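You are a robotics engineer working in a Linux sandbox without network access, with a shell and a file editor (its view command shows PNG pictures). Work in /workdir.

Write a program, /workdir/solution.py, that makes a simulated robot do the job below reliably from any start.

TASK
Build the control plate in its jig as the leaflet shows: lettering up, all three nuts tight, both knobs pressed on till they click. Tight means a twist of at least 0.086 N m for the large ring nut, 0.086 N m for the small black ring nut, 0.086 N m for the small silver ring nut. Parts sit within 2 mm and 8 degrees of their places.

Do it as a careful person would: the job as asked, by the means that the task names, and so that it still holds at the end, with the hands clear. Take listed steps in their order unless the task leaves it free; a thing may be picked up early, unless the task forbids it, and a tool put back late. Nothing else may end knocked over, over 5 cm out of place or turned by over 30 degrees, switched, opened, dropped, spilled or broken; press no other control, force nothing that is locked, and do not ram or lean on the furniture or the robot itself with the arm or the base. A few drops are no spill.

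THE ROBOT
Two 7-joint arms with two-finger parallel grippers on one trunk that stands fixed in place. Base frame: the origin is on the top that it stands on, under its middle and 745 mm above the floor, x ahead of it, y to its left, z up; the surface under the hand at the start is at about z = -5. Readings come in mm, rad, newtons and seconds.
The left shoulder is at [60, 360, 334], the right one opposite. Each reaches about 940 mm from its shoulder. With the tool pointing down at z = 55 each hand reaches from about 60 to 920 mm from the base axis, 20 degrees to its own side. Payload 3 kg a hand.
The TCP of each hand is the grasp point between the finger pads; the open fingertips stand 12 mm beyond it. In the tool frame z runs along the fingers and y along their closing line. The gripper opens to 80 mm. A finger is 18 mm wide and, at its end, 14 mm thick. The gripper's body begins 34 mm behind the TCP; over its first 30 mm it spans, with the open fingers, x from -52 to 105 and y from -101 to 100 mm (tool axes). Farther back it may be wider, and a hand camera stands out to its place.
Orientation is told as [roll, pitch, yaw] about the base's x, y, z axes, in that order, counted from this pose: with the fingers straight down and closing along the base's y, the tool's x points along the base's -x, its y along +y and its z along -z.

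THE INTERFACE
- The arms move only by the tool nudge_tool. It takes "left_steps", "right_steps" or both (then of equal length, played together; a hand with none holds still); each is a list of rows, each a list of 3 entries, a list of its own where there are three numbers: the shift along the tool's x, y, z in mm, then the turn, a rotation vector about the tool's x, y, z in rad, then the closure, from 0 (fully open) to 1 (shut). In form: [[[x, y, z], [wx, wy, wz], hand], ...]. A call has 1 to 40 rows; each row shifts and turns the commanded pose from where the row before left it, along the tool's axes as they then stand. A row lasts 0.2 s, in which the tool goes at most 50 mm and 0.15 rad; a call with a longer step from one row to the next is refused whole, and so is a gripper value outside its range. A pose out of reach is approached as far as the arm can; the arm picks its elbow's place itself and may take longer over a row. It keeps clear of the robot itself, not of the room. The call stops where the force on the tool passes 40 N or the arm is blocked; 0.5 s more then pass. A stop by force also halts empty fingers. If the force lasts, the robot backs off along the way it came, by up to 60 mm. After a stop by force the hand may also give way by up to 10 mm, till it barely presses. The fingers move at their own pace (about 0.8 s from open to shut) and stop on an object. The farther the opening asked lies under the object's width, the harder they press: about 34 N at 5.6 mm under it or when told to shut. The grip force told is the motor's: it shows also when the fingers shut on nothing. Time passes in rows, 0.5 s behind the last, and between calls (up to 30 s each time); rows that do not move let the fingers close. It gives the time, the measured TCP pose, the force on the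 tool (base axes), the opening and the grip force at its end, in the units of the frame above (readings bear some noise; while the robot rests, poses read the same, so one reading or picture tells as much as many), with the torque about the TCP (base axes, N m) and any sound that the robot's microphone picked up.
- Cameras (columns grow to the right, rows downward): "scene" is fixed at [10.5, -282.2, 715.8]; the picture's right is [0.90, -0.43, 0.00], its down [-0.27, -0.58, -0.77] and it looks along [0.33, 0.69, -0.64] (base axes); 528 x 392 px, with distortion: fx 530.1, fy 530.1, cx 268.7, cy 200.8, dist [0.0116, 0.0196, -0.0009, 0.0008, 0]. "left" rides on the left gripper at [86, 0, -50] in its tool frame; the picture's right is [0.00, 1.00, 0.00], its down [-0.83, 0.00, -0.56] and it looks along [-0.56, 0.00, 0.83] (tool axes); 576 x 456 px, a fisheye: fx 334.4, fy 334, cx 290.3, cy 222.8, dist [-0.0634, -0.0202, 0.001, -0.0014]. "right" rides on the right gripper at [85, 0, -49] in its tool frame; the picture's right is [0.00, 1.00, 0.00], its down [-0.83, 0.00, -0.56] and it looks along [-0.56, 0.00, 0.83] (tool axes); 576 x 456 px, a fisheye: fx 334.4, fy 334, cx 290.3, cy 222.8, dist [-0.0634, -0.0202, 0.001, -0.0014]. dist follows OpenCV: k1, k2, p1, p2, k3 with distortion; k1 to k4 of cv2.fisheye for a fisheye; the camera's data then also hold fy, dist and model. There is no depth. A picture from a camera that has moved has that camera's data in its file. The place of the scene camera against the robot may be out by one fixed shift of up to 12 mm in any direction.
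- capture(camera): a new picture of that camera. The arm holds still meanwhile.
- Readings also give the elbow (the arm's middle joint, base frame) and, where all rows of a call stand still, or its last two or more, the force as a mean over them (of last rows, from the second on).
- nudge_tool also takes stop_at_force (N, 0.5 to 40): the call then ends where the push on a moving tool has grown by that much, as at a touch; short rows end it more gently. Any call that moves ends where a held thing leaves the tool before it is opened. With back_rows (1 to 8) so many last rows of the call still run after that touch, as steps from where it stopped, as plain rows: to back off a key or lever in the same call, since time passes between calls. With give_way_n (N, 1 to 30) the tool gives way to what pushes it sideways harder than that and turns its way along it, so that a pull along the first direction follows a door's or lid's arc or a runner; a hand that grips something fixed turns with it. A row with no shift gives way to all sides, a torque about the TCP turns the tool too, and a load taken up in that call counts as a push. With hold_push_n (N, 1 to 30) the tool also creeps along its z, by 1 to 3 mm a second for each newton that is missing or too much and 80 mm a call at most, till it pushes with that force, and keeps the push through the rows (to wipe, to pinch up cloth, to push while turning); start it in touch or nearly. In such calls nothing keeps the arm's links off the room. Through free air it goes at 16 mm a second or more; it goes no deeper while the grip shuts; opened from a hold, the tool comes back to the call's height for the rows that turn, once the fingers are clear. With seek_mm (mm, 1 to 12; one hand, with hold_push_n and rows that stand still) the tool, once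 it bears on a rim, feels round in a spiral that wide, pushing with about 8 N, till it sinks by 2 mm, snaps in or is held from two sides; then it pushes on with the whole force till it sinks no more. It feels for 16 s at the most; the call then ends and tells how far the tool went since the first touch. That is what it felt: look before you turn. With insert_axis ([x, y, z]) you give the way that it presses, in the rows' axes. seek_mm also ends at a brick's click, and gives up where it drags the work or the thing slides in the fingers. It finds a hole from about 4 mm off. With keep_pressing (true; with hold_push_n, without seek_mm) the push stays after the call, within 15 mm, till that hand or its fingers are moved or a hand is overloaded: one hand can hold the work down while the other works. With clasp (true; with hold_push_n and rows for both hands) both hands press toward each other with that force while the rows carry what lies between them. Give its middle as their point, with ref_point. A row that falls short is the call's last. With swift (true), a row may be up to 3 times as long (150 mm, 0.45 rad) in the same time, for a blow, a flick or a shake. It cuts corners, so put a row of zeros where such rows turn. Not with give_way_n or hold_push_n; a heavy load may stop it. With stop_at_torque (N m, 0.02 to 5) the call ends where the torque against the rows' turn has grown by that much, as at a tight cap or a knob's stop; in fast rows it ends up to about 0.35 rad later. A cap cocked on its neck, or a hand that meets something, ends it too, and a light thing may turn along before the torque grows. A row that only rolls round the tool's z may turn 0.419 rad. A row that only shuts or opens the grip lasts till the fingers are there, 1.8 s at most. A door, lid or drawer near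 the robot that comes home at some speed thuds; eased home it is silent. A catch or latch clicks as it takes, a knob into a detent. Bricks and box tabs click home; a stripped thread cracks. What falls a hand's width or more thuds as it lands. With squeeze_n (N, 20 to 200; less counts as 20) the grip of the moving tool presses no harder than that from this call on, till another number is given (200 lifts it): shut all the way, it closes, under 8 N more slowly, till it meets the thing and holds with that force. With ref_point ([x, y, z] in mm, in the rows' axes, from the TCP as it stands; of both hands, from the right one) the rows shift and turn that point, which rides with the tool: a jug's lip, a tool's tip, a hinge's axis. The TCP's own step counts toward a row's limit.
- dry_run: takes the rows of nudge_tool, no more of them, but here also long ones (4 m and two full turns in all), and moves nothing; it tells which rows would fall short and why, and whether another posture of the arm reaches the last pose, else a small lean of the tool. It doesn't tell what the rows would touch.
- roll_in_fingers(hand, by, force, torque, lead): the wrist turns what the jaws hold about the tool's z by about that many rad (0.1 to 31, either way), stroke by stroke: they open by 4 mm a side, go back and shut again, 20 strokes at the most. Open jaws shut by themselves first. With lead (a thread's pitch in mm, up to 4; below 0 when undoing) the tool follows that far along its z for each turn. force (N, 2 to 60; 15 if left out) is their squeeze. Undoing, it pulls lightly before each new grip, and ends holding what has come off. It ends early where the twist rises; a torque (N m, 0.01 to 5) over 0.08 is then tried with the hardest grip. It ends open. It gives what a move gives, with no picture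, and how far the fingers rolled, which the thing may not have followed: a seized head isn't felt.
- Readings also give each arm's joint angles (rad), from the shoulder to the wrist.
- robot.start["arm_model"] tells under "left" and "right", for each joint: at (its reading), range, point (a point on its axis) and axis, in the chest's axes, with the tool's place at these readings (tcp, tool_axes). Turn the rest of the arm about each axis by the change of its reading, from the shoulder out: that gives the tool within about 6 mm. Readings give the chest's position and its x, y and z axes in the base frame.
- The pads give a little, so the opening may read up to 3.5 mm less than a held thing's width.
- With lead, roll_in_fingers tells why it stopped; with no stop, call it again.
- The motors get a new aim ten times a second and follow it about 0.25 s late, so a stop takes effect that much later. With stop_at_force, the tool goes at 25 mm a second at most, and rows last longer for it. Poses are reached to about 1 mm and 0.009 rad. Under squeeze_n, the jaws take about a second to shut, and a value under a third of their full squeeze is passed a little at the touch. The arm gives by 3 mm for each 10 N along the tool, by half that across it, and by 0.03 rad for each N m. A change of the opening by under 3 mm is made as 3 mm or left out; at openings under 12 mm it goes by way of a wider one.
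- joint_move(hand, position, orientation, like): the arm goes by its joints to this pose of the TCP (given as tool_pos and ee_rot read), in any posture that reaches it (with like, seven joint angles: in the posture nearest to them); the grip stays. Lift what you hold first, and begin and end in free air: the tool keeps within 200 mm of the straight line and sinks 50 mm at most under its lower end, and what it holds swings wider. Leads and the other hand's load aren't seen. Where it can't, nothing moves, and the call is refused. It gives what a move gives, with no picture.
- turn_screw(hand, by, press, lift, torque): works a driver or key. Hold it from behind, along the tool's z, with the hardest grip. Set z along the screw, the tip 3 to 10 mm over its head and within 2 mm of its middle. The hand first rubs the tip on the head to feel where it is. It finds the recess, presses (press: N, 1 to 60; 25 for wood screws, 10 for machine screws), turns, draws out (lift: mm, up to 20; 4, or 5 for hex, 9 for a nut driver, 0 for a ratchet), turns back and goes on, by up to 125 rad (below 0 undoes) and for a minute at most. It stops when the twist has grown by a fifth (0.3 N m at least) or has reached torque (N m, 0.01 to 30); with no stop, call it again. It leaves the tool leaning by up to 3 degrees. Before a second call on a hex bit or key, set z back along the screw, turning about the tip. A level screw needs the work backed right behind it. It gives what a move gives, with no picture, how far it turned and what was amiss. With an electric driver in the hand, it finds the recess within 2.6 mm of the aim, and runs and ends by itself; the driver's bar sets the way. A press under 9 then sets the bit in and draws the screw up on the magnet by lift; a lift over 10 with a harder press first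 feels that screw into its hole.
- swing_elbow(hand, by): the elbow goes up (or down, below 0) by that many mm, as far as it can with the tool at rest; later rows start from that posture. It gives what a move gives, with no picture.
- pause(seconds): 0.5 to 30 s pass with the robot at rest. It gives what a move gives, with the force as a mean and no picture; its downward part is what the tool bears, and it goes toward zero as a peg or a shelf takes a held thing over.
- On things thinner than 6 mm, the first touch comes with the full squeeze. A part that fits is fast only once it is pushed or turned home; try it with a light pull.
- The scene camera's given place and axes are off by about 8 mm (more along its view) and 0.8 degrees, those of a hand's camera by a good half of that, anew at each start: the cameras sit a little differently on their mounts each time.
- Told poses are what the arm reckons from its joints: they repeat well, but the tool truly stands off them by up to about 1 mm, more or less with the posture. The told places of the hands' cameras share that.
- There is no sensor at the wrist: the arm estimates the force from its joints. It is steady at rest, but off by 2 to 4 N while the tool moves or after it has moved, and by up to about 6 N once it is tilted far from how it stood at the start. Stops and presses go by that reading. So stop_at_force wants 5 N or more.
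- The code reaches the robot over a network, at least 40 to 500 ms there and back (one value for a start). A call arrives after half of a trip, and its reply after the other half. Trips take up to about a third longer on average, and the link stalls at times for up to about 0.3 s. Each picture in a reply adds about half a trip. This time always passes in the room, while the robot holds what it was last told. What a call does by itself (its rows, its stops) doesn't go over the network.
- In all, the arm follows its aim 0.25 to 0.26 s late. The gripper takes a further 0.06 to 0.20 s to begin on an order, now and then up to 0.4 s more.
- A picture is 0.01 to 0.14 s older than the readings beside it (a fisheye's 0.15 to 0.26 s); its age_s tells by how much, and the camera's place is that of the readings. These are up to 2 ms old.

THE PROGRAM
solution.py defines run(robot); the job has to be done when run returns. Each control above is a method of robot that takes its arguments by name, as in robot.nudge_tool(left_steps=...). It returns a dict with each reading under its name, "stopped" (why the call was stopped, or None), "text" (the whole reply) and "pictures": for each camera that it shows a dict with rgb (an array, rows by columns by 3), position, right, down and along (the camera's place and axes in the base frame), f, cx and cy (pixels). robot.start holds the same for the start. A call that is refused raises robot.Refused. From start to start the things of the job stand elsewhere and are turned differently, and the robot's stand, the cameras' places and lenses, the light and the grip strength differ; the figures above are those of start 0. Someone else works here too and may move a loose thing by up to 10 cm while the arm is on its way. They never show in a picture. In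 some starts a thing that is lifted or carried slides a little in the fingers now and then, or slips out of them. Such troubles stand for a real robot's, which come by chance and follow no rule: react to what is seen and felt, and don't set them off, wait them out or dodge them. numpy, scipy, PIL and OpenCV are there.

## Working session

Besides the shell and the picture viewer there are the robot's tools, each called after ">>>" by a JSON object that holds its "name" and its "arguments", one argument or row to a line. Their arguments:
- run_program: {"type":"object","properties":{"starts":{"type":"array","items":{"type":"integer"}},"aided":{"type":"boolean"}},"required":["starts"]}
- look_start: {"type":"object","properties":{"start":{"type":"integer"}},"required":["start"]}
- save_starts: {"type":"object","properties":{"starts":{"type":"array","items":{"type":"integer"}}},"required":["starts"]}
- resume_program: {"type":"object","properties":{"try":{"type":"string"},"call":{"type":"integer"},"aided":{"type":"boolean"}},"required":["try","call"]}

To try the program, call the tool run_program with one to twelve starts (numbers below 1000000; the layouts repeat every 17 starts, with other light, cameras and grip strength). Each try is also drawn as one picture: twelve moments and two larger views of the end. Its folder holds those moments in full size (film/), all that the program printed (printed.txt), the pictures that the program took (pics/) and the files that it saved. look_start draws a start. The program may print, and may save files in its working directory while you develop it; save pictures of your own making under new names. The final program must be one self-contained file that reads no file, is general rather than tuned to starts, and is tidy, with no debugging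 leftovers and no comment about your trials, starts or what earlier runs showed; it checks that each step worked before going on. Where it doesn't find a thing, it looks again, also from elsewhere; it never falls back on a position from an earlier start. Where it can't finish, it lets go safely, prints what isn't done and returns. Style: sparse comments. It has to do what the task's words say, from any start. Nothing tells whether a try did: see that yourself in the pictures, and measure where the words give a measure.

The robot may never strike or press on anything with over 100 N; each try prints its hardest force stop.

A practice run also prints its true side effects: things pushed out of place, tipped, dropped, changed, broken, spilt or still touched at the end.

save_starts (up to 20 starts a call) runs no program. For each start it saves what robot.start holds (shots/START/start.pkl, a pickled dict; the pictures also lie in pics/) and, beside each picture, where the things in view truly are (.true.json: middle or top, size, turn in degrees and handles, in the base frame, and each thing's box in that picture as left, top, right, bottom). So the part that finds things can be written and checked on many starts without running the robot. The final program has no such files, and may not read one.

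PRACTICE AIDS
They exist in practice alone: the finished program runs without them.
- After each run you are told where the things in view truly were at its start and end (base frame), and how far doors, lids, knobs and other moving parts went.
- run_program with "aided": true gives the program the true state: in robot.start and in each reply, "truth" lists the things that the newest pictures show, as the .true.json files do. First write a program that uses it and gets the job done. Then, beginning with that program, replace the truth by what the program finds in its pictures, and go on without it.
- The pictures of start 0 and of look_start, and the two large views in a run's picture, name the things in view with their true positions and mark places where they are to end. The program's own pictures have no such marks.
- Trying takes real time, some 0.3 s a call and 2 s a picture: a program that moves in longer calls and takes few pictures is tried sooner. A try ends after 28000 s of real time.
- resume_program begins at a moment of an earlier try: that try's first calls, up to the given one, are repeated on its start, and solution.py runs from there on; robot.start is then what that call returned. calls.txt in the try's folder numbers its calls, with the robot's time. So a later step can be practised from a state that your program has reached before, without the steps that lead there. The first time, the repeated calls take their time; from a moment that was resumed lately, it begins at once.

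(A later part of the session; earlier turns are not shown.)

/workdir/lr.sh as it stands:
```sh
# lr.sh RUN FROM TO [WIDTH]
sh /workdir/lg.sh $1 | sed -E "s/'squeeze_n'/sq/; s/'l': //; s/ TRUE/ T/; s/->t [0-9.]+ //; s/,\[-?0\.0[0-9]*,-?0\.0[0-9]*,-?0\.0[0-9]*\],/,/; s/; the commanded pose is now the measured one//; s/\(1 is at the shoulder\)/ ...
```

```bash
cd /workdir && cat src/p3.py src/p4.py
```

```text
# ---------------------------------------------------------------- shapes

# For each colour, a direction in RGB in which it stands out from its surroundings.
CONTRAST = {"blue": (-.7, -.3, 1), "green": (-1, 1.1, -.2), "brass": (.4, .4, -1.3), "brown": (.8, -1.3, .2),
            "black": (-.4, -.4, -.4), "hole": (-.4, -.4, -.4), "silver": (-.4, 0, .8), "cream": (-.8, 1, 0),
            "graphite": (-.6, 0, .6), "paper": (.6, .4, -.2), "mirror": (0, 0, 0), "bore": (0, 0, 0), None: (0, 0, 0)}


def agrees(step, contrast):
    return (step * contrast).sum(-1) >= -0.1 * norm(step, axis=-1) * norm(contrast, axis=-1)


def tint(rgb, colour):
    """How far white-balanced colours lean toward one colour; None if that one has no telling hue."""
    r, g, b = np.moveaxis(rgb / (rgb.mean(-1, keepdims=True) + 20), -1, 0)
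    return {"blue": b - np.maximum(r, g) - 0.08, "green": g - np.maximum(r, b) - 0.08,
            "brass": np.minimum(r, g) - b - 0.27, "brown": 0.8 * r - 1.3 * g + 0.2 * b + 0.11}.get(colour)


class Solid:
    """A convex outline drawn up along z, tapering if asked."""

    def __init__(self, outline, z0, z1, colour, ends=None, taper=1.0):
        outline = np.array(outline, float)
        n = len(outline)
        low, high = np.c_[outline, np.full(n, z0)], np.c_[outline * taper, np.full(n, z1)]
        self.corners = np.vstack([low, high])
        self.normals = np.vstack([unit(np.cross(np.roll(low, -1, 0) - low, high - low)), [0, 0, -1], [0, 0, 1]])
        self.offsets = np.r_[(self.normals[:n] * low).sum(1), -z0, z1]
        self.colours = [list(CONTRAST).index(c) for c in [colour] * n + [ends or colour] * 2]
        self.edges = [(high[i], high[(i + 1) % n]) for i in range(n)]
        if z1 - z0 > 0.1:
            self.edges += [(low[i], low[(i + 1) % n]) for i in range(n)] + list(zip(low, high))


def box(x0, x1, y0, y1, *rest, **more):
    return Solid([(x0, y0), (x1, y0), (x1, y1), (x0, y1)], *rest, **more)


def rod(radius, *rest, x=0.0, **more):
    a = np.arange(24) * PI / 12
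    return Solid(np.c_[x + radius * np.cos(a), radius * np.sin(a)], *rest, **more)


class Shape:
    def __init__(self, solids, spacing=1.0):
        self.solids = solids
        self.corners = np.vstack([s.corners for s in solids])
        self.low, self.high = self.corners.min(0), self.corners.max(0)
        self.middle = np.array([0, 0, (self.low[2] + self.high[2]) / 2])
        self.radius = norm(self.corners - self.middle, axis=1).max()
        samples = [(a + (b - a) * (k + .5) / n, unit(b - a), i) for i, s in enumerate(solids) for a, b in s.edges
                   for n in [max(1, round(norm(b - a) / spacing))] for k in range(n)]
        self.points, self.tangents, self.owner = map(np.array, zip(*samples))
        self.hull = self.points[np.unique((self.points / 7).round(), axis=0, return_index=True)[1]]

    def cast(self, eye, rays):
        """Depth, solid and colour that each ray meets first."""
        depth, solid = np.full(len(rays), np.inf), np.full(len(rays), -1)
        colour = solid.copy()
        for i, s in enumerate(self.solids):
            slope = rays @ s.normals.T
            t = (s.offsets - s.normals @ eye) / np.where(slope == 0, 1e-12, slope)
            entries = np.where(slope < 0, t, -np.inf)
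            enter = entries.max(1)
            hit = (enter < np.where(slope < 0, np.inf, t).min(1)) & (enter < depth) & (enter > 0)
            depth[hit], solid[hit], colour[hit] = enter[hit], i, np.take(s.colours, entries[hit].argmax(1))
        return depth, solid, colour

    def outline(self, eye, stride=1):
        """Visible points where two colours meet, with tangents, sideways directions and the contrast across."""
        points, tangents, owner = self.points[::stride], self.tangents[::stride], self.owner[::stride]
        to = points - eye
        across = unit(np.cross(to, tangents))
        (d0, s0, c0), (d1, s1, c1) = (self.cast(eye, unit(to + e * across)) for e in (-0.02, 0.02))
        keep = (c0 != c1) & ((s0 == owner) | (s1 == owner)) & (np.minimum(d0, d1) > norm(to, axis=1) - 2)
        contrast = np.array(list(CONTRAST.values()))
        return points[keep], tangents[keep], across[keep], (contrast[c1] - contrast[c0])[keep]


# ---------------------------------------------------------------- seeing

class View:
    """A fisheye picture from the hand camera; mount is the camera's true pose on the tool."""

    def __init__(self, picture, tool, mount, opening):
        self.rgb = np.asarray(picture["rgb"], np.float32)
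        self.focal = np.array([picture["f"], picture["fy"]])
        self.centre = np.array([picture["cx"], picture["cy"]])
        self.bend = np.r_[np.array(picture["dist"])[3::-1], 1]
        self.tool, self.mount, self.opening = tool, mount, opening

    @property
    def camera(self):
        return self.tool @ self.mount

    def pixels(self, v):
        r = np.hypot(v[..., 0], v[..., 1]) + 1e-9
        angle = np.minimum(np.arctan2(r, v[..., 2]), 1.3)
        return v[..., :2] * (angle * np.polyval(self.bend, angle ** 2) / r)[..., None] * self.focal + self.centre

    def project(self, points):
        return self.pixels(self.camera.inv(points))

    def sample(self, uv, image=None):
        uv = uv.astype(np.float32)
        return cv2.remap(self.rgb if image is None else image, uv[..., 0], uv[..., 1], cv2.INTER_LINEAR,
                         borderMode=cv2.BORDER_REPLICATE)

    def inside(self, uv, border=4):
        size = np.array(self.rgb.shape[1::-1])
        return ((uv > border) & (uv < size - border)).all(-1) & (norm((uv - self.centre) / self.focal, axis=-1) < 0.92)

    def slopes(self, blur):
        """Colour gradients along columns and rows, relative to the brightness."""
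        smooth = cv2.GaussianBlur(self.rgb, (0, 0), blur)
        scale = np.float32(np.hypot(blur, 1)) / (1.5 + 0.1 * smooth.mean(2, keepdims=True))
        return [np.gradient(smooth, axis=axis) * scale for axis in (1, 0)]

    def salience(self, colour, radius):
        """How much each pixel hints at a thing of that colour and radius in pixels."""
        heat = tint(self.rgb, colour)
        if heat is None:
            around = cv2.medianBlur(self.rgb.clip(0, 255).astype(np.uint8), 2 * int(min(2 * radius, 100)) + 1)
            change = (self.rgb - around) / (around.mean(2, keepdims=True) + 30)
            heat = change @ CONTRAST[colour] if colour == "black" else norm(change, axis=2)
        return heat.clip(0).astype(np.float32)

    def match(self, seen, outline, reach):
        """Looks across each outline point for the edge. seen maps the outline into the camera's frame."""
        points, tangents, across, contrast = outline
        uv = self.pixels(seen(points))
        along = unit(self.pixels(seen(points + 0.1 * tangents)) - uv)
        normal = along[:, ::-1] * [1, -1]
        normal *= np.sign(((self.pixels(seen(points + 0.1 * across)) - uv) * normal).sum(1))[:, None]
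        steps = np.arange(-reach - 2, reach + 2.01, 0.5)
        line = uv[:, None] + steps[:, None] * normal[:, None]
        profile = sum(self.sample(line + k * along[:, None]) for k in (-1.5, -.5, .5, 1.5)) / 4
        slope = ndimage.gaussian_filter1d(profile, 1.6, axis=1, order=1, mode="nearest") * 2
        strength = norm(slope, axis=2)
        rating = strength * np.where(agrees(slope, contrast[:, None]), 1, 0.3) * np.exp(-(steps / reach) ** 2)
        peaks = (strength >= np.roll(strength, 1, 1)) & (strength > np.roll(strength, -1, 1)) & (abs(steps) <= reach)
        k, rows = np.clip((rating * peaks).argmax(1), 1, len(steps) - 2), np.arange(len(uv))
        a, b, c = (strength[rows, k + i] for i in (-1, 0, 1))
        offset = steps[k] + 0.25 * np.clip((c - a) / np.maximum(2 * b - a - c, 1e-6), -1, 1)
        clarity = np.clip(b / (1.5 + 0.1 * profile[rows, k].mean(1)), 0, 1) * peaks[rows, k] * self.inside(uv)
        return uv + offset[:, None] * normal, normal, clarity, offset


def solve(links, x, priors, reaches=(6, 4, 2.5, 2)):
    """Fits parameters so that outlines fall on edges. links(x) lists (view, outline function, pose in the camera).

    Returns them with the share of each outline that lies on clear edges.
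    """
    for reach in reaches:
        found = []
        for view, outline, seen in links(x):
            edge = outline(view, seen)
            found.append((edge[0], *view.match(seen, edge, reach)) if len(edge[0]) else None)

        def misses(x):
            return [((view.pixels(seen(f[0])) - f[1]) * f[2]).sum(1) if f else np.zeros(0)
                    for (view, _, seen), f in zip(links(x), found)]

        def residuals(x):
            return np.concatenate(misses(x) + [priors(x)])

        clarity = np.concatenate([f[3] if f else [] for f in found])
        for width in (reach, reach / 2, reach / 4):
            r = residuals(x)
            weight = np.r_[clarity / np.sqrt(1 + (r[:len(clarity)] / width) ** 2), np.ones(len(r) - len(clarity))]
            J = np.array([residuals(x + d) - r for d in 1e-5 * np.eye(len(x))]).T * 1e5
            x = x - np.linalg.lstsq(J * weight[:, None], r * weight, rcond=None)[0]
    return x, [float(np.mean(f[3] * np.exp(-(m / 1.2) ** 2))) if f else 0.0 for m, f in zip(misses(x), found)]


# ---------------------------------------------------------------- the parts

PITCH, JIG_TOP, POCKET_FLOOR, BOARD_DROP, POST = 52.0, 19.0, 10.0, 14.0, 7.0
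LEAFLET_LEAN = rot([-0.47, 0, 0])


def rounded(x, y, radius, steps):
    return [((x - radius) * np.sign(np.cos(a + PI / 4)) + radius * np.cos(a + b),
             (y - radius) * np.sign(np.sin(a + PI / 4)) + radius * np.sin(a + b))
            for a in np.arange(4) * PI / 2 for b in np.linspace(0, PI / 2, steps)]


def jig_shape():
    pocket = (JIG_TOP, JIG_TOP + 0.01, "hole")
    return Shape([Solid(rounded(89.73, 34.7, 5, 4), JIG_TOP - 0.01, JIG_TOP, "silver"),
                  box(-PITCH - 8.92, -PITCH + 8.92, -6.94, 6.94, *pocket),
                  *[box(x - 9.32, x + 9.32, -8.92, 8.92, *pocket) for x in (0, PITCH)],
                  *[box(x - 4.83, x + 4.83, -13, 0, *pocket) for x in (0, PITCH)]], 2.0)


def pot_shape(colour):
    return Shape([box(-6.9, 6.9, -7.1, 8, 0, 13, colour), box(-5.9, 5.9, -8.5, -7.1, .5, 12, "brown"),
                  box(-9, 9, -4.95, 4.95, 12.5, 13.8, "silver"), rod(8.5, 13, 20.85, colour),
                  rod(8.6, 20.85, 21.95, "silver"), rod(8.6, 21.95, 23.3, "brown"),
                  box(-7.9, 7.9, -12.9, 0, 21.95, 23.3, "brown"), rod(8.7, 23.3, 24.6, colour),
                  box(-8.8, 8.8, -2.5, 2.5, 19.4, 24.3, "silver"), rod(3.92, 24.6, 33.1, "brass"),
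                  rod(2.98, 33.1, 43.25, "brass"), rod(2.98, 43.25, 44.15, "brass", taper=0.7)])


def switch_shape():
    return Shape([box(-8.35, 8.35, -6.5, 6.5, 0, 5, "brown"), box(-7, 7, -6.2, 6.2, 5, 15, "brown"),
                  *[box(x - .6, x + .6, -5.1, 5.1, 5, 23.4, "mirror") for x in (-7.55, 7.55)],
                  box(-8, 8, -6.5, 6.5, 23.3, 24.7, "silver"), rod(5.65, 24.7, 33.2, "silver"),
                  rod(1.5, 33.2, 39.8, "mirror"), rod(2.45, 39.8, 48.2, "cream", taper=1.66),
                  rod(4.07, 48.2, 51.1, "cream", taper=0.85), rod(3.46, 51.1, 52.8, "cream", taper=0.4)])


def plate_shape():
    return Shape([Solid(rounded(78, 17.88, 9.2, 2), 0, 2, "brass"),
                  *[rod(r, 2, 2.01, "hole", x=x) for r, x in ((6.2, -PITCH), (4.33, 0), (4.33, PITCH))]], 2.0)


def nut_shape(radius, colour):
    sides, ends = ("mirror", "silver") if colour == "silver" else ("black", "graphite")
    return Shape([rod(radius, 0, 5.9, sides, ends=ends), rod(radius - 2.9, 5.9, 5.91, "bore")])


def knob_shape(colour):
    return Shape([rod(9.75, 0, 14.5, colour), rod(9.5, 14.5, 17.2, colour, taper=0.64),
                  rod(6.1, 17.2, 18, colour, taper=0.33)])


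def finger_shape(opening):
    spans = [(9.5, 0, 15, -6.5, 12.3), (11.5, 7, 31, -35, -6)]
    return Shape([box(-x, x, *sorted([s * (opening / 2 + a), s * (opening / 2 + b)]), z0, z1, "black")
                  for s in (-1, 1) for x, a, b, z0, z1 in spans] + [box(-22, 22, -110, 110, -60, -33, "black")], 500)


def pad_outline(opening):
    """The edges of the dark finger pads, as the hand camera sees them."""
    edges = [((7.2, 1, 10.96), (7.2, 8.5, 10.96), (0, 0, 1)), ((8.8, 9.27, 9), (8.8, 9.35, -4.5), (0, 1, 0)),
             ((6, 8, -5.7), (-7, 8, -5.7), (0, 1, 0)), ((-8.05, 1.5, -5.7), (-8.05, 7, -5.7), (-1, 0, 0))]
    rows = [(np.add(point, [0, opening / 2, 0]) * side, unit(np.subtract(b, a)) * side, out * side, [0.4] * 3)
            for side in np.array([[1, 1, 1], [1, -1, 1]]) for a, b, out in edges for point in np.linspace(a, b, 8)]
    return [np.array(column, float) for column in zip(*rows)]


JIG, JIG_BLOCK = jig_shape(), Shape([box(-90, 90, -35, 35, 0, JIG_TOP, "silver")], 500)
LEAFLET = Shape([box(-210, 210, 0, 0.01, 0, 120, "paper")], 6.0)


class Eye:
    """The left hand's camera."""

    def __init__(self, robot, arm):
        self.robot, self.arm, self.gain = robot, arm, np.ones(3, np.float32)
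        self.mount = self.told_mount = arm.pose.inv @ self.told_camera(robot.capture(camera="left")["pictures"]["left"])

    @staticmethod
    def told_camera(picture):
        return Pose(picture["position"], rot(rotvec(np.array([picture[k] for k in ("right", "down", "along")]).T)))

    def look(self):
        picture = self.robot.capture(camera="left")["pictures"]["left"]
        view = View(picture, self.told_camera(picture) @ self.told_mount.inv, self.mount, self.arm.opening)
        view.rgb *= self.gain
        return view

    def balance(self, view, jig):
        """Takes the jig's top for white."""
        white = np.median(view.sample(view.project(jig(grid([-78, -26, 26, 78], [-25, 25], [JIG_TOP])))[None])[0], 0)
        view.rgb *= white.mean() / white
        self.gain *= white.mean() / white

    def find_pads(self, views):
        """The camera's shift on its mount, roughly, from where the pads show."""
        span = np.arange(-10, 10.1, 0.5)
        shifts = grid(span, span, span[::3]) @ np.array([[.53, 0, .85], [0, 1, 0], [-.85, 0, .53]])
        score = 0
        for view in views:
            points, tangents, out, _ = pad_outline(view.opening)
            to, light = points - self.told_mount.p, np.log(view.rgb.mean(2) + 8)
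            across = unit(np.cross(to, tangents))
            across *= np.sign((across * out).sum(1))[:, None]
            a, b = (view.sample(view.pixels((to + e * across - shifts[:, None]) @ self.told_mount.R), light)
                    for e in (0.6, -0.6))
            score = score + np.tanh(2 * (a - b)).mean(1)
        self.mount = self.told_mount.moved(shifts[score.argmax()])
        for view in views:
            view.mount = self.mount

    def calibrate(self, views, jigs):
        """Fits the mount to the pads and to the jig, which is level."""
        def links(x):
            mount = self.mount.moved(x[:3], x[3:6])
            return ([(view, lambda v, _: pad_outline(v.opening), mount.inv) for view in views] +
                    [(view, visible(JIG), (view.tool.moved(0, [y[4], y[5], 0]) @ mount).inv @ jig.moved(y[:3], [0, 0, y[3]]))
                     for view, jig, y in zip(views, jigs, x[6:].reshape(-1, 6))])
        spread = np.r_[[5] * 3, [0.02] * 3, [10, 10, 10, 0.1, 0.002, 0.002] * len(jigs)]
        x, scores = solve(links, np.zeros(len(spread)), lambda x: 0.4 * x / spread, (5, 3, 2, 2))
        self.mount = self.mount.moved(x[:3], x[3:6])
        for view in views:
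            view.mount = self.mount
        return scores


def visible(shape, others=()):
    """An outline function that leaves out what the fingers and the other (shape, pose) pairs hide."""
    def outline(view, seen):
        edge = shape.outline(seen.inv.p)
        to = seen(edge[0])
        keep = view.inside(view.pixels(to))
        for other, pose in [(finger_shape(view.opening), view.tool), *others]:
            back = pose.inv @ view.camera
            for side in (-0.8, 0.8):
                rays = unit(to + side * edge[2] @ seen.R.T) @ back.R.T
                keep &= other.cast(back.p, rays)[0] > norm(to, axis=1) + 0.5
        return [column[keep] for column in edge]
    return outline


def fit(view, shape, pose, spread, others=(), reaches=(6, 4, 2.5, 2), axes=np.eye(3), also=()):
    """Refines a pose. spread tells how far it may shift along the axes and turn about its middle.

    Each further view in also may be off by a small shift of its own.
    """
    def placed(x):
        turned = pose.moved(axes @ x[:3], axes @ x[3:6])
        return turned.moved((pose.R - turned.R) @ shape.middle)

    def links(x):
        return [(v, visible(shape, others), v.camera.inv @ placed(x).moved(shift))
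                for v, shift in zip((view, *also), (0, *x[6:].reshape(-1, 3)))]

    spread = np.maximum([*spread, *[0.15] * 3 * len(also)], 1e-6)
    x, scores = solve(links, np.zeros(len(spread)), lambda x: x / spread, reaches)
    return placed(x), np.mean(scores)


def scan(view, shape, poses, shifts, blur):
    """Slides each pose to where its outline lies best on edges. Returns (score, pose) pairs, the best first."""
    slopes, found = view.slopes(blur), []
    for pose in poses:
        edge = shape.outline(pose.inv(view.camera.p), 1 + len(shape.points) // 600)
        points, tangents, across, contrast = (column[::1 + len(column) // 120] for column in edge)
        places = pose(points) + shifts[:, None]
        uv = view.project(places)
        along = unit(view.project(places + 0.1 * tangents @ pose.R.T) - uv).astype(np.float32)
        du, dv = (view.sample(uv, slope) for slope in slopes)
        step = dv * along[..., :1] - du * along[..., 1:]
        sharp = norm(step, axis=2) - norm(du * along[..., :1] + dv * along[..., 1:], axis=2)
        scores = (np.tanh(sharp.clip(0)) * agrees(step, contrast) * view.inside(uv)).mean(1)
        found.append((scores.max(), pose.moved(shifts[scores.argmax()])))
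    return sorted(found, key=first, reverse=True)


def face_colours(view, shape, pose, colour):
    """The picture's colours where faces of one colour should show, and those faces' share of the whole shape."""
    eye = pose.inv(view.camera.p)
    points = grid(*np.linspace(shape.low, shape.high, 9).T)
    colours = shape.cast(eye, unit(points - eye))[2]
    chosen = colours == list(CONTRAST).index(colour)
    return view.sample(view.project(pose(points))[None])[0][chosen], chosen.sum() / (colours >= 0).sum()


def shows_colour(view, shape, pose, colour):
    """Whether the faces that should have a colour do."""
    rgb = face_colours(view, shape, pose, colour)[0]
    if len(rgb) < 10:
        return True
    rgb = np.median(rgb, 0)
    if colour in ("blue", "green"):
        return tint(rgb, colour) > 0
    light = rgb[1] / np.percentile(view.rgb, 65)
    return light < 0.6 if colour == "black" else light > 0.45


def best_fit(view, shape, fits):
    """The best of some (pose, score) pairs. Brown faces tell which way a nearly round part is turned."""
    def merit(pose, score):
        rgb, share = face_colours(view, shape, pose, "brown")
        return score - share * (tint(rgb, "brown") < 0).sum() / max(len(rgb), 1)
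    return max(fits, key=lambda pair: merit(*pair))
```

```bash
cd /workdir && cat d.sh r.sh lq.sh lg.sh; cat dev/spy.py; cat dev/off.py; ls runs | tail -20; nproc
```

```text
cd /workdir; cat src/p?.py dev/spy.py $1 > solution.py; python3 -m py_compile solution.py
# r.sh RUN N BUILT [PROUD] [extra.py]: builds a resuming solution.py with the state inlined
cd /workdir; python3 - "$@" <<'P'
import sys,pickle,numpy as np
run,n,built=sys.argv[1],int(sys.argv[2]),int(sys.argv[3]); proud=sys.argv[4] if len(sys.argv)>4 else 'None'
blob=open('/workdir/runs/%s/s%03d.pkl'%(run,n),'rb').read()
s=open('dev/resume.py').read().replace("pickle.load(open('/workdir/runs/%s/s%03d.pkl'%(run,n),'rb'))","pickle.loads(%r)"%blob)
open('tmp/res.py','w').write(s+"resume(0,0,%d,%s)\n"%(built,proud)+(open(sys.argv[5]).read() if len(sys.argv)>5 else ''))
P
sh d.sh tmp/res.py
# compact log: lq.sh RUN FROM TO [WIDTH]
sh /workdir/lr.sh $1 $2 $3 900 | sed -E "s/J \{\[[^]]*\],\}/J/; s/ T -?[0-9.]+ w/ w/; s/left hand //g; s/would fall short: row [0-9,]* //; s/the arm would //; s/no clear posture reaches the last pose from here/no posture/; s/it does with the tool turned by/turn/; s/ rad about the base axes//; s/ TRUE.*//; s/ T \[.*//" | cut -c1-${4:-260}
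sed -E "s/'like': \[[^]]*\],? ?//; s/'orientation': \[[^]]*\]//; s/'position': //; s/nudge_tool/N/; s/joint_move/J/; s/'stop_at_force'/sf/; s/stopped in row ([0-9]+) \(left hand\): the force on the tool changed by as much as was asked.*/TOUCH \1/; s/, /,/g" /workdir/runs/$1/log.txt | grep -v "capture"

import pickle, time
np.set_printoptions(precision=3,suppress=True,linewidth=200)
class Spy:
    def __init__(s,robot):
        s.r=robot; s.start=robot.start; s.Refused=robot.Refused; s.n=0; s.f=open('log.txt','w'); s.last=robot.start; s.meta={0:s.slim(robot.start)}; s.T={}
        s.tr(robot.start); s.t0=time.time()
    def slim(s,r): return {k:v for k,v in r.items() if k.startswith('left_') or k in('truth','time_s')}
    def tr(s,r):
        for t in r.get('truth') or []: s.T[t['name']]=t
    def log(s,*a): builtins.print(*a,file=s.f,flush=True)
    def __getattr__(s,name):
        def call(**k):
            d={a:(np.round(b,3).tolist() if a not in('hand','camera') and not isinstance(b,bool) else b) for a,b in k.items() if not a.endswith('steps') and a!='hand'}
            for a in k:
                if a.endswith('steps'): d[a[0]]=(len(k[a]),np.sum([r[0] for r in k[a]],0).round(1).tolist(),np.sum([r[1] for r in k[a]],0).round(3).tolist(),round(k[a][-1][2],2))
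            try: r=getattr(s.r,name)(**k)
            except s.r.Refused as e:
                s.log('   REFUSED',name,d,e,'from',s.last['left_joint angles']); raise
            s.n+=1; s.tr(r)
            if name=='dry_run':
                if 'short' in r['text']: s.log(s.n,'dry',d,r['text'])
            elif name=='capture':
                s.meta[s.n]=dict(s.slim(s.last),truth=r.get('truth')); s.log(s.n,'capture',d)
                pickle.dump(dict(s.meta[s.n],pictures=r['pictures']),open('c%03d.pkl'%s.n,'wb'))
            else:
                s.last=r
                extra=[l for l in r['text'].split('\n') if not l.startswith(('left_','right_','chest','time_s','left joints allow','right joints allow'))]
                s.log(s.n,name,d,'->t',r['time_s'],'p',r['left_tool_pos'],r['left_ee_rot'],'F',r['left_ft_force'],'T',r['left_ft_torque'][2],'w',r['left_opening'],r['left_finger_force'],'q',np.round(r['left_joint angles'],2).tolist(),*extra)
            return r
        return call
TN={'toggle switch':'toggle switch','blue pot':'blue volume pot','green pot':'green tone pot','plate':'brass control plate','large nut':'large ring nut','black nut':'small black ring nut','silver nut':'small silver ring nut','black knob':'black dome knob','cream knob':'cream dome knob'}
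def true_jig(T):
    j=T['alloy jig']; return Pose([*j['centre'][:2],j['foot_top_z'][0]],rz(np.radians(j['yaw'])))
def true_foot(T):
    l=T['control plate leaflet']; return Pose([*l['centre'][:2],l['foot_top_z'][0]],rz(np.radians(l['yaw'])))@Pose([0,-97,0])
def true_pose(T,part):
    t=T[TN[part.name]]; P=Pose([*t['centre'][:2],t['foot_top_z'][0]],rz(np.radians(t['yaw'])))
    return P@Pose([0,3.2,0]) if part.kind=='pot' else P

import builtins
def pd(A,B): d=A.inv@B; return np.r_[d.p,np.degrees(rotvec(d.R))].round(1).tolist()
def desc(P):
    R=P.R; lean=np.degrees(np.arctan2(R[2,0],-R[2,2])); yaw=np.degrees(np.arctan2(-R[0,1],R[1,1])); return '(%.0f %.0f %.0f y%.0f l%.0f)'%(*P.p,yaw,lean)
SPY=[None]; JOB=[None]; EV=[]
def L(*a): SPY[0].log('   ##',*a)
def print(*a): builtins.print('[%d]'%SPY[0].n,*a); L('PRINT',*a)
def pk(P): return None if P is None else (P.p,P.R)
def hook(cls,name,after):
    f=getattr(cls,name); static=isinstance(cls.__dict__.get(name),staticmethod)
    def g(*a,**k):
        r=f(*a,**k)
        try: after(r,*a)
        except Exception as e: L('HOOK FAILED',name,repr(e))
        return r
    setattr(cls,name,staticmethod(g) if static else g)
def tr(part):
    t=SPY[0].T.get(TN[part.name]); return '' if t is None else 'TRUE %s y%s t%s %s'%(t['centre'],t['yaw'],t['tilt'],t['foot_top_z'])
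def state(job):
    if job.jig is not None: pickle.dump(dict(cal=[pk(m) for m in (job.eye.told_mount,job.eye.mount,job.jig,job.foot)],parts=[pk(p.pose) for p in job.parts],proud=[p.proud for p in job.parts],gain=job.eye.gain),open('s%03d.pkl'%SPY[0].n,'wb'))
def _look(v,eye): v.n=SPY[0].n
hook(Eye,'look',_look)
def _cal(r,eye,views,jigs):
    L('cal',np.round(r,2),(eye.mount.p-eye.told_mount.p).round(1),rotvec(eye.mount.R@eye.told_mount.R.T)); pickle.dump([pk(m) for m in (eye.told_mount,eye.mount,fit(views[1],JIG,jigs[1],LEVEL)[0])],open('cal.pkl','wb'))
hook(Eye,'calibrate',_cal)
def _plan(t,job,part,*a):
    state(job); L('PLAN',part.name,*([None] if t is None else ['cost %.1f w %.1f dare %d'%(t.cost,t.grip.width,job.room.daring),t.grip.tool.p.round(),desc(part.pose@t.grip.tool),desc(job.jig@t.goal@t.grip.tool),t.final,t.goal.p.round(),'tilt %.0f'%np.degrees(t.goal.tilt)]))
hook(Job,'next_transfer',_plan)
hook(Bench,'resolve',lambda r,job,views,part,near: L('resolve',[v.n for v in views],'%.2f'%r[1],r[0].p.round(1),'tilt %.0f'%np.degrees(r[0].tilt)))
_fit=fit; FITS=[]
def fit(view,shape,pose,spread,*a,**k):
    P,s=_fit(view,shape,pose,spread,*a,**k); FITS.append(round(s,2)); return P,s
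def _bel(r,job,view,part,pose,score,*a):
    L('seen' if r else 'NOTSEEN',part.name,'c%d'%view.n,round(score,2),pose.p.round(1),'yaw %.1f tilt %.1f'%(np.degrees(pose.yaw),np.degrees(pose.tilt)),tr(part)); EV.append(('seen',view.n,part.name,pk(pose),score,r))
hook(Job,'accept',_bel)
hook(Bench,'over_seat',lambda r,job,view,part: L('over_seat',part.name,'score %.2f proud %.1f'%r[1:]))
def _ih(r,job,view,part,tool): L('in hand',part.name,pd(tool,r),FITS[-4:],tr(part)); EV.append(('hand',view.n,part.name,pk(tool),pk(r)))
hook(Job,'in_hand',_ih)
LJ=[None]
hook(Bench,'refit_jig',lambda r,job,*a: (L('jig',pd(job.jig,r),FITS[-1]),LJ.__setitem__(0,r)))
hook(Job,'put',lambda r,job,part,t,tool: L('put',part.name,pd(LJ[0]@t.goal if t.final else job.jig@t.goal,job.arm.pose@r.inv)))
hook(Job,'build',lambda r,job,part: r and (L('BUILT',part.name,tr(part)),state(job)))
hook(Job,'__init__',lambda r,job,robot: JOB.__setitem__(0,job))
_run=run
def run(robot):
    SPY[0]=Spy(robot)
    try: _run(SPY[0])
    finally: pickle.dump(EV,open('ev.pkl','wb'))
    JOB[0].eye.look(); print('real %.0f s'%(time.time()-SPY[0].t0))
import pickle,glob,sys,re,os,time
sys.path.insert(0,'/workdir/dev')
from mont import mont
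for f in sorted(glob.glob('/workdir/src/p*.py')): exec(compile(open(f).read(),f,'exec'))
np.set_printoptions(precision=3,suppress=True,linewidth=200)
def ld(run,n): return pickle.load(open(f'/workdir/runs/{run}/c{n:03d}.pkl','rb'))
def caps(run): return sorted(int(f[-7:-4]) for f in glob.glob(f'/workdir/runs/{run}/c???.pkl'))
def campose(p): return Pose(p['position'],Rotation.from_matrix(np.array([p['right'],p['down'],p['along']]).T).as_matrix())
def told_mount(run):
    M=[told_pose(d,'left').inv@campose(d['pictures']['left']) for d in (ld(run,n) for n in caps(run)[:20]) if 'left' in d['pictures']]
    return Pose(np.mean([m.p for m in M],0),Rotation.from_matrix([m.R for m in M]).mean().as_matrix()),M
def draw(view,items,crop=None,k=3,gamma=.7):
    """items: list of point arrays in camera frame"""
    uvs=[view.pixels(p) for p in items]
    if crop is None:
        a=np.vstack(uvs); lo=np.maximum(a.min(0)-15,0).astype(int); hi=np.minimum(a.max(0)+15,[576,456]).astype(int)
    else: lo,hi=np.array(crop[:2]),np.array(crop[2:])
    im=view.rgb[lo[1]:hi[1],lo[0]:hi[0],::-1]; im=(255*np.clip(im/255.,0,1)**gamma).astype('uint8')
    if k>20: k=k/max(im.shape[:2])
    im=cv2.resize(im,None,fx=k,fy=k,interpolation=cv2.INTER_CUBIC)
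    for uv,c in zip(uvs,[(255,0,255),(255,255,0),(0,0,255),(0,255,0)]*5):
        for u in (uv-lo+.5)*k-.5: cv2.circle(im,(int(round(u[0])),int(round(u[1]))),1,c,-1)
    return im
def views(run,ns):
    M,_=told_mount(run); x=pickle.load(open('/workdir/tmp/ba.pkl','rb'))[run]; m=M.moved(x[:3],x[3:6])
    out=[]
    for n in ns:
        d=ld(run,n); p=d['pictures']['left']; out.append(View(p,campose(p)@M.inv,m,d['left_opening']))
    return out
def tpose(run,name,n=3):
    t={t['name']:t for t in ld(run,n)['truth']}[name]
    return Pose([*t['centre'][:2],t['foot_top_z'][0]],rz(np.radians(t['yaw'])))
def plane(view,pose,u,v,ur,vr,k=12,gamma=.55,o=(0,0,0)):
    U=np.arange(ur[0],ur[1],1/k); V=np.arange(vr[1],vr[0],-1/k)
    P=U[None,:,None]*np.array(u)+V[:,None,None]*np.array(v)+o
    im=view.sample(view.project(pose(P)))[:,:,::-1]; im=np.ascontiguousarray((255*np.clip(im/255,0,1)**gamma).astype('uint8'))
    for a in range(int(np.ceil(ur[0]/5))*5,ur[1],5):
        cv2.putText(im,str(a),(int((a-ur[0])*k),12),0,.4,(255,255,0))
        for b in range(int(np.ceil(vr[0]/5))*5,vr[1],5): cv2.drawMarker(im,(int((a-ur[0])*k),int((vr[1]-b)*k)),(255,0,255),0,5)
    for b in range(int(np.ceil(vr[0]/5))*5,vr[1],5): cv2.putText(im,str(b),(0,int((vr[1]-b)*k)),0,.4,(255,255,0))
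    return im
_views=views
def views(run,ns):
    f=f'/workdir/runs/{run}/cal.pkl'
    if not os.path.exists(f): return _views(run,ns)
    M,m=[Pose(*a) for a in pickle.load(open(f,'rb'))[:2]]; out=[]
    for n in ns:
        d=ld(run,n); p=d['pictures']['left']; out.append(View(p,campose(p)@M.inv,m,d['left_opening']))
    return out
def jigof(run): return Pose(*pickle.load(open(f'/workdir/runs/{run}/cal.pkl','rb'))[2])
def raw(run,n,crop=(0,0,576,456),k=1,gamma=.7):
    im=list(ld(run,n)['pictures'].values())[0]['rgb'][crop[1]:crop[3],crop[0]:crop[2],::-1]
    return cv2.resize((255*(im/255.)**gamma).astype('uint8'),None,fx=k,fy=k,interpolation=cv2.INTER_CUBIC)
def events(run): return pickle.load(open(f'/workdir/runs/{run}/ev.pkl','rb'))
PARTS={p.name:p for p in kit()}
def overlay(view,shape,pose,k=450,pad=15):
    seen=view.camera.inv@pose; pts=seen(visible(shape)(view,seen)[0])
    a=view.pixels(pts); lo=np.maximum(a.min(0)-pad,0).astype(int); hi=np.minimum(a.max(0)+pad,[576,456]).astype(int)
    return draw(view,[pts],crop=[*lo,*hi],k=k)
def bench(run,n):
    fs=sorted(glob.glob(f'/workdir/runs/{run}/s???.pkl')); f=[x for x in fs if int(x[-7:-4])<=n] or fs[:1]
    s=pickle.load(open(f[-1],'rb')); b=Bench(); b.set_jig(Pose(*s['cal'][2])); b.set_leaflet(Pose(*s['cal'][3]))
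    for p,q in zip(b.parts,s['parts']): b.set_part(p,q and Pose(*q))
    return b
027_start21
027_start22
027_start24
027_start25
027_start26
027_start30
028_start0
030_start14
030_start15
030_start18
030_start22
030_start24
030_start25
031_start24
032_start31
032_start32
032_start35
032_start39
032_start41
032_start42
2
```

```bash
cd /workdir && sh lg.sh 032_start39 | grep -aE "PLAN|PRINT|BUILT" | cut -c1-220; echo; sh lq.sh 032_start39 395 425 220
```

```text
   ## PLAN toggle switch cost 0.8 w 13.0 dare 0 [ 1. -0. 28.] (164 619 40 y97 l-10) (224 621 40 y67 l-10) False [-240.   10.    0.] tilt 0
   ## PLAN toggle switch cost 7.0 w 11.3 dare 0 [-0. -1. 40.] (223 621 52 y127 l-10) (235 434 62 y157 l-10) True [-52.   0.  10.] tilt 0
   ## BUILT toggle switch TRUE [236.0,433.0,49.0] y-82.0 t0 [23.0,75.0]
   ## PLAN blue pot cost 5.0 w 17.6 dare 0 [-0.  1. 28.] (321 273 41 y-27 l-10) (243 382 50 y-173 l-10) True [ 0.  0. 10.] tilt 0
   ## PRINT Trying again: a straight move is out of reach.
   ## PLAN blue pot cost 7.0 w 7.8 dare 0 [ 1.  1. 39.] (322 274 52 y-57 l-10) (243 381 61 y157 l-10) True [ 0.  0. 10.] tilt 0
   ## PRINT Trying again: a straight move is out of reach.
   ## PLAN blue pot cost 7.3 w 7.8 dare 0 [ 0.  1. 39.] (320 275 52 y-42 l-10) (243 382 61 y172 l-10) True [ 0.  0. 10.] tilt 0
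   ## BUILT blue pot TRUE [238.0,381.0,45.0] y-84.0 t0 [23.0,67.0]
   ## PLAN green pot cost 0.9 w 7.8 dare 0 [-6. -0. 36.] (378 564 13 y-1 l0) (232 575 27 y-24 l0) False [-211.  -19.    9.] tilt 90
   ## PLAN green pot cost 5.0 w 7.8 dare 0 [-5. -0. 38.] (233 575 27 y156 l-15) (274 329 69 y-53 l75) False [52. 23. 19.] tilt 0
   ## PRINT Trying again: the fingers met something beside the green pot.
   ## PLAN green pot cost 7.5 w 23.5 dare 0 [-7. -3. 24.] (220 578 29 y156 l-25) (277 329 56 y-53 l65) False [52. 23. 19.] tilt 0
   ## PLAN green pot cost 7.1 w 17.6 dare 0 [ 0.  0. 28.] (272 333 60 y36 l0) (248 330 50 y-173 l-0) True [52.  0. 10.] tilt 0
   ## BUILT green pot TRUE [245.0,329.0,45.0] y-83.0 t0 [23.0,67.0]
   ## PLAN plate cost 17.1 w 35.8 dare 0 [65. -0.  9.] (277 521 29 y97 l-20) (249 317 56 y97 l-20) True [ 0.  0. 35.] tilt 0
   ## PRINT Trying again: a part slipped in the fingers.
   ## PLAN plate cost 1.0 w 35.8 dare 0 [-44.   0.   7.] (287 538 27 y96 l-3) (333 584 19 y7 l0) False [-190.   70.    0.] tilt 0
   ## PLAN plate cost 14.2 w 35.8 dare 0 [-60.  -0.   8.] (350 586 23 y7 l20) (235 442 55 y97 l20) True [ 0.  0. 35.] tilt 0
   ## PRINT Trying again: the arm finds no way to [235. 442.  90.].
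   ## PRINT Trying again: the hand cannot get at the plate.
   ## PRINT Stopped: the hand cannot get at the plate. Not fitted: plate,large nut,black nut,silver nut,black knob,cream knob.
   ## PRINT real 1079 s

396 N {sf: 12,(1,[-0.3,2.3,0.6],0.39)} p [275.1,515.6,47.5] [0.002,-0.347,1.663] F [-0.3,0.9,0.5] w 49.0 0.1 q [0.71,0.48,-0.69,2.79,2.19,-0.05,-0.46]
398 N {sf: 7,(20,[0.5,0.1,23.5],0.39)} p [274.1,522.4,27.2] [0.002,-0.345,1.663] F [-0.1,-0.3,1.5] w 49.0 0.3 q [0.72,0.6,-0.7,2.76,2.25,0.04,-0.49] TOUCH 20
399 N {(1,[-0.1,0.0,-0.3],0.39)} p [274.2,522.4,27.2] [0.002,-0.347,1.663] F [-0.2,-0.2,1.5] w 49.0 0.4 q [0.72,0.6,-0.7,2.76,2.25,0.04,-0.49]
400 N {sq: 25,(2,[0,0,0],[0,0,0],1.0)} p [274.5,522.2,27.2] [0.003,-0.345,1.663] F [-1.0,0.0,1.1] w 35.6 23.7 q [0.72,0.6,-0.69,2.75,2.25,0.04,-0.49]
402 N {sf: 12,(4,[-4.8,0.0,-13.2],1.0)} p [274.9,522.0,41.2] [0.002,-0.344,1.663] F [-0.6,0.6,-1.2] w 35.6 24.3 q [0.7,0.52,-0.7,2.78,2.21,-0.02,-0.48]
404 N {sf: 12,(6,[-7.1,0.0,-19.8],1.0)} p [274.5,522.1,62.4] [0.002,-0.346,1.665] F [-0.3,-0.9,-0.2] w 35.6 23.8 q [0.65,0.4,-0.68,2.8,2.15,-0.12,-0.48]
405 J p [274.4,522.1,62.2] [0.002,-0.345,1.663] F [-0.3,-0.8,-0.5] w 35.6 23.3 q [0.65,0.4,-0.68,2.8,2.15,-0.12,-0.48]
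407 N {sf: 12,(12,[37.9,-16.2,-21.1],1.0)} p [294.8,480.6,69.3] [0.002,-0.345,1.663] F [-1.0,0.5,0.7] w 35.6 24.3 q [0.52,0.33,-0.43,2.75,2.23,-0.26,-0.47]
409 N {sf: 12,(11,[41.0,-1.7,-14.7],1.0)} p [300.8,438.0,69.0] [0.002,-0.344,1.674] F [-0.5,0.5,-1.2] w 35.6 23.4 q [0.52,0.33,-0.3,2.72,2.33,-0.32,-0.44]
411 N {sf: 12,(13,[29.1,14.7,-40.3],1.0)} p [299.1,425.8,77.2] [0.0,-0.348,1.683] F [-0.2,0.4,0.6] w 14.4 0.1 q [0.52,0.29,-0.26,2.72,2.37,-0.36,-0.44] stopped in row 4 (left hand): the held thing left the tool
412 N {sq: 25,(2,[0,0,0],[0,0,0],1.0)} p [298.9,425.8,77.0] [0.0,-0.348,1.683] F [-0.4,0.3,0.6] w 0.0 0.4 q [0.52,0.3,-0.26,2.72,2.37,-0.36,-0.44]
413 N {sq: 200,(2,[0,0,0],[0,0,0],0.84)} p [298.9,425.8,77.0] [0.0,-0.348,1.683] F [-0.4,0.3,0.7] w 13.0 0.1 q [0.52,0.3,-0.26,2.72,2.37,-0.36,-0.44]
415 N {sf: 12,(8,[-0.0,0.0,-30.0],0.84)} p [299.9,415.9,105.8] [-0.002,-0.348,1.681] F [-0.3,-0.2,0.0] w 13.0 0.1 q [0.46,0.19,-0.2,2.71,2.46,-0.46,-0.55]
   ## PRINT Trying again: a part slipped in the fingers.
416 J p [391.2,416.6,121.2] [-0.347,-0.056,1.08] F [0.6,-0.3,0.8] w 13.0 0.0 q [0.05,-0.11,-0.03,2.91,1.52,0.1,-0.4]
417 J p [409.9,394.7,146.9] [-0.351,0.126,0.707] F [0.8,-0.9,0.7] w 13.0 0.1 q [-0.15,-0.19,0.0,2.87,0.79,0.52,-0.13]
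418 J p [334.6,446.8,164.8] [0.0,0.351,0.526] F [-0.2,-0.1,1.4] w 13.0 0.1 q [-0.37,-0.28,0.03,2.83,0.09,0.94,0.12]
419 N {sq: 200,(2,[0,0,0],[0,0,0],0.0)} p [334.9,446.7,164.9] [0.0,0.351,0.524] F [-0.2,-0.1,1.4] w 79.9 0.1 q [-0.37,-0.28,0.03,2.83,0.09,0.94,0.12]
421 N {sq: 200,(2,[0,0,0],[0,0,0],0.25)} p [334.8,446.7,164.8] [0.0,0.351,0.524] F [-0.2,-0.1,1.5] w 59.8 0.1 q [-0.37,-0.28,0.03,2.83,0.09,0.94,0.12]
422 J p [325.7,478.0,164.1] [-0.218,0.159,-0.529] F [0.9,-0.1,1.3] w 59.8 0.0 q [-0.21,-0.33,-0.23,2.87,-0.1,0.86,-0.86]
423 J p [316.0,497.6,156.5] [-0.194,-0.079,-1.551] F [-0.1,-0.2,0.3] w 59.8 0.1 q [-0.06,-0.37,-0.49,2.91,-0.27,0.79,-1.85]
424 J p [308.2,504.4,141.8] [0.0,-0.152,-2.623] F [-0.1,-0.4,1.7] w 59.8 0.0 q [0.1,-0.41,-0.76,2.96,-0.46,0.7,-2.83]
```

```bash
cd /workdir && cat dev/fake.py; cat dev/all.sh; ls shots | head -50
```

```text
import os; os.environ['OMP_NUM_THREADS']='1'; os.environ['OPENBLAS_NUM_THREADS']='1'
exec(open('/workdir/dev/off.py').read())
from cam import truth,start
exec(open('/workdir/dev/tru.py').read())
def desc(P):
    R=P.R; lean=np.degrees(np.arctan2(R[2,0],-R[2,2])); yaw=np.degrees(np.arctan2(-R[0,1],R[1,1])); return '(%.0f %.0f %.0f y%.0f l%.0f)'%(*P.p,yaw,lean)
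V=int(os.environ.get('V',0))
class Fake:
    class Refused(Exception): pass
    def __init__(s,q):
        s.q=np.array(q); s.w=80.; s.hold=0; s.heard=''; s.reset(); s.start=s.reply()
    def reset(s): s.n=dict(N=0,J=0,Jrad=0,JL=0); s.worst=np.array([99.,99.,99.])
    def reply(s,stopped=None):
        P=tool_at(s.q); h,s.heard=s.heard,''
        return {'left_tool_pos':P.p,'left_ee_rot':Rotation.from_matrix(P.R@downward(0)).as_euler('xyz'),'left_joint angles':s.q,'left_opening':s.w,'stopped':stopped,'heard':h}
    def sim(s,rows):
        a=b=tool_at(s.q)
        for r in rows: b=b@Pose(r[0],rot(r[1]))
        return drift(s.q[None],a,b)
    def dry_run(s,left_steps): return {'text':'ok' if s.sim(left_steps)[1][0] else 'fall short'}
    def track(s,Q): s.worst=np.minimum(s.worst,[*np.min(self_gaps(Q),1),s.room.arm_clearance(Q).min()])
    def nudge_tool(s,left_steps,stop_at_force=None,hold_push_n=0,**k):
        rows=left_steps[:-7] if stop_at_force==6 and s.job.goalz is not None and (tool_at(s.sim(left_steps)[0][-1][0]).p[2]<s.job.goalz+1) else left_steps
        p,ok=s.sim(rows); s.q=p[-1][0]; s.track(np.vstack(p)); s.n['N']+=1
        s.w=max(80*(1-left_steps[-1][2]),s.hold if k.get('squeeze_n',25)==25 and left_steps[-1][2]==1 and s.w>1 else 0)
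        if hold_push_n>10: s.heard='snap'
        if V: print('  N',desc(tool_at(s.q)),s.q.round(2),self_clearance(s.q[None]).round(),s.worst.round())
        return s.reply('touch' if rows is not left_steps else None)
    def joint_move(s,like,**k):
        d=np.abs(s.q-like).max(); s.track(np.linspace(s.q,like,9)); s.q=np.array(like); s.n['J']+=1; s.n['Jrad']+=d; s.n['JL']+=d*(len(s.job.arm.load)>0)
        if V: print('  J',desc(tool_at(s.q)),s.q.round(2),self_clearance(s.q[None]).round(),s.worst.round())
        return s.reply()
    def roll_in_fingers(s,by,**k):
        r=min(by,s.left); s.left-=r; p,ok=s.sim([[[0,0,0],[0,0,r],0]]); s.q=p[-1][0]; s.track(np.vstack(p)); s.job.txt+='%d'%(by*3); return dict(s.reply('twist' if r<by else None),**{'fingers rolled':r})
class E_:
    def __init__(s,robot,arm): s.arm=arm
    def look(s): v=copy(s); v.tool=s.arm.pose; return v
Eye=E_
class FJ(Job):
    goalz=None
    def refine(s,v,part,pose): return pose,1
    def accept(s,v,part,pose,score,enough=None): s.set_part(part,pose); return True
    def in_hand(s,v,part,tool): return tool
    def refit_jig(s,*a): return s.jig
    def over_seat(s,v,part):
        pr=s.robot.left/2/PI*.75 if part.kind=='nut' else 0; return (s.jig@part.seat).raised(pr),1,pr
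    def search(s,part): s.set_part(part,s.was)
    def pick(s,part,t):
        s.was=part.pose; s.robot.hold=t.grip.width-.5; s.robot.left=38; s.txt+=' | c%.0f/%.0f/%.0f w%.0f %s>%s%s'%(t.cost,s.planner(part).access(part.pose,t.grip,LIFT),s.planner(part).access(s.jig@t.goal,t.grip,t.height),t.grip.width,desc(part.pose@t.grip.tool),desc(s.jig@t.goal@t.grip.tool),'' if t.final else ' STAGE')
        if V: print(s.txt)
        super().pick(part,t); s.goalz=(s.jig@t.goal@t.grip.tool).p[2]-8; return t.grip.tool
def make(n,seed=0):
    T=truth(n); rng=np.random.default_rng(seed); r=Fake(start(n)['left_joint angles']); b=FJ(r); r.room=b.room; r.job=b
    D=Pose(rng.uniform(-1,1,3)*[3,3,5]*(seed>0)); J=D@true_jig(T); b.set_jig(J); b.set_leaflet(D@true_foot(T))
    for p in b.parts:
        P=J@p.home if p.home else D@true_pose(T,p)
        if p.kind=='pot':
            P.p[2]=J.p[2]-(14 if P.p[2]<J.p[2]-7 else 0)
            if T[TN[p.name]]['tilt']>45: P=Pose([*T[TN[p.name]]['centre'][:2],P.p[2]],rz(.05 if n==5 else .3))@p.rest(ry(PI/2)@rz(0 if n==5 else PI))
        b.set_part(p,P)
    return b
def go(b,todo=None):
    r=b.robot
    for step,p in todo or [(b.secure,p) for p in b.parts[1:3]]+[(b.build,p) for p in b.parts]:
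        t0=time.time(); r.reset(); b.txt=''
        try: b.persist(step,p)
        except Trouble as e: print('FAILED',e); b.set_part(p,b.jig@p.seat)
        if b.txt: print('%-13s %3.0fs N%d J%d %.1f L%.1f'%(p.name,time.time()-t0,*r.n.values()),r.worst.round(),b.txt,flush=True)
if __name__=='__main__':
    for a in sys.argv[1:]:
        print('== layout',a); go(make(*map(int,a.split('.'))))
# all.sh LAYOUTS...
cd /workdir; rm -f tmp/f_*.txt; echo "$@" | tr ' ' '\n' | xargs -P2 -I{} sh -c 'python3 dev/fake.py {} > tmp/f_{}.txt 2>&1'
for n in "$@"; do cat tmp/f_$n.txt; done > tmp/fall.txt
0
1
10
11
12
13
14
15
16
2
22
24
3
39
4
41
5
56
58
6
7
73
75
8
9
```

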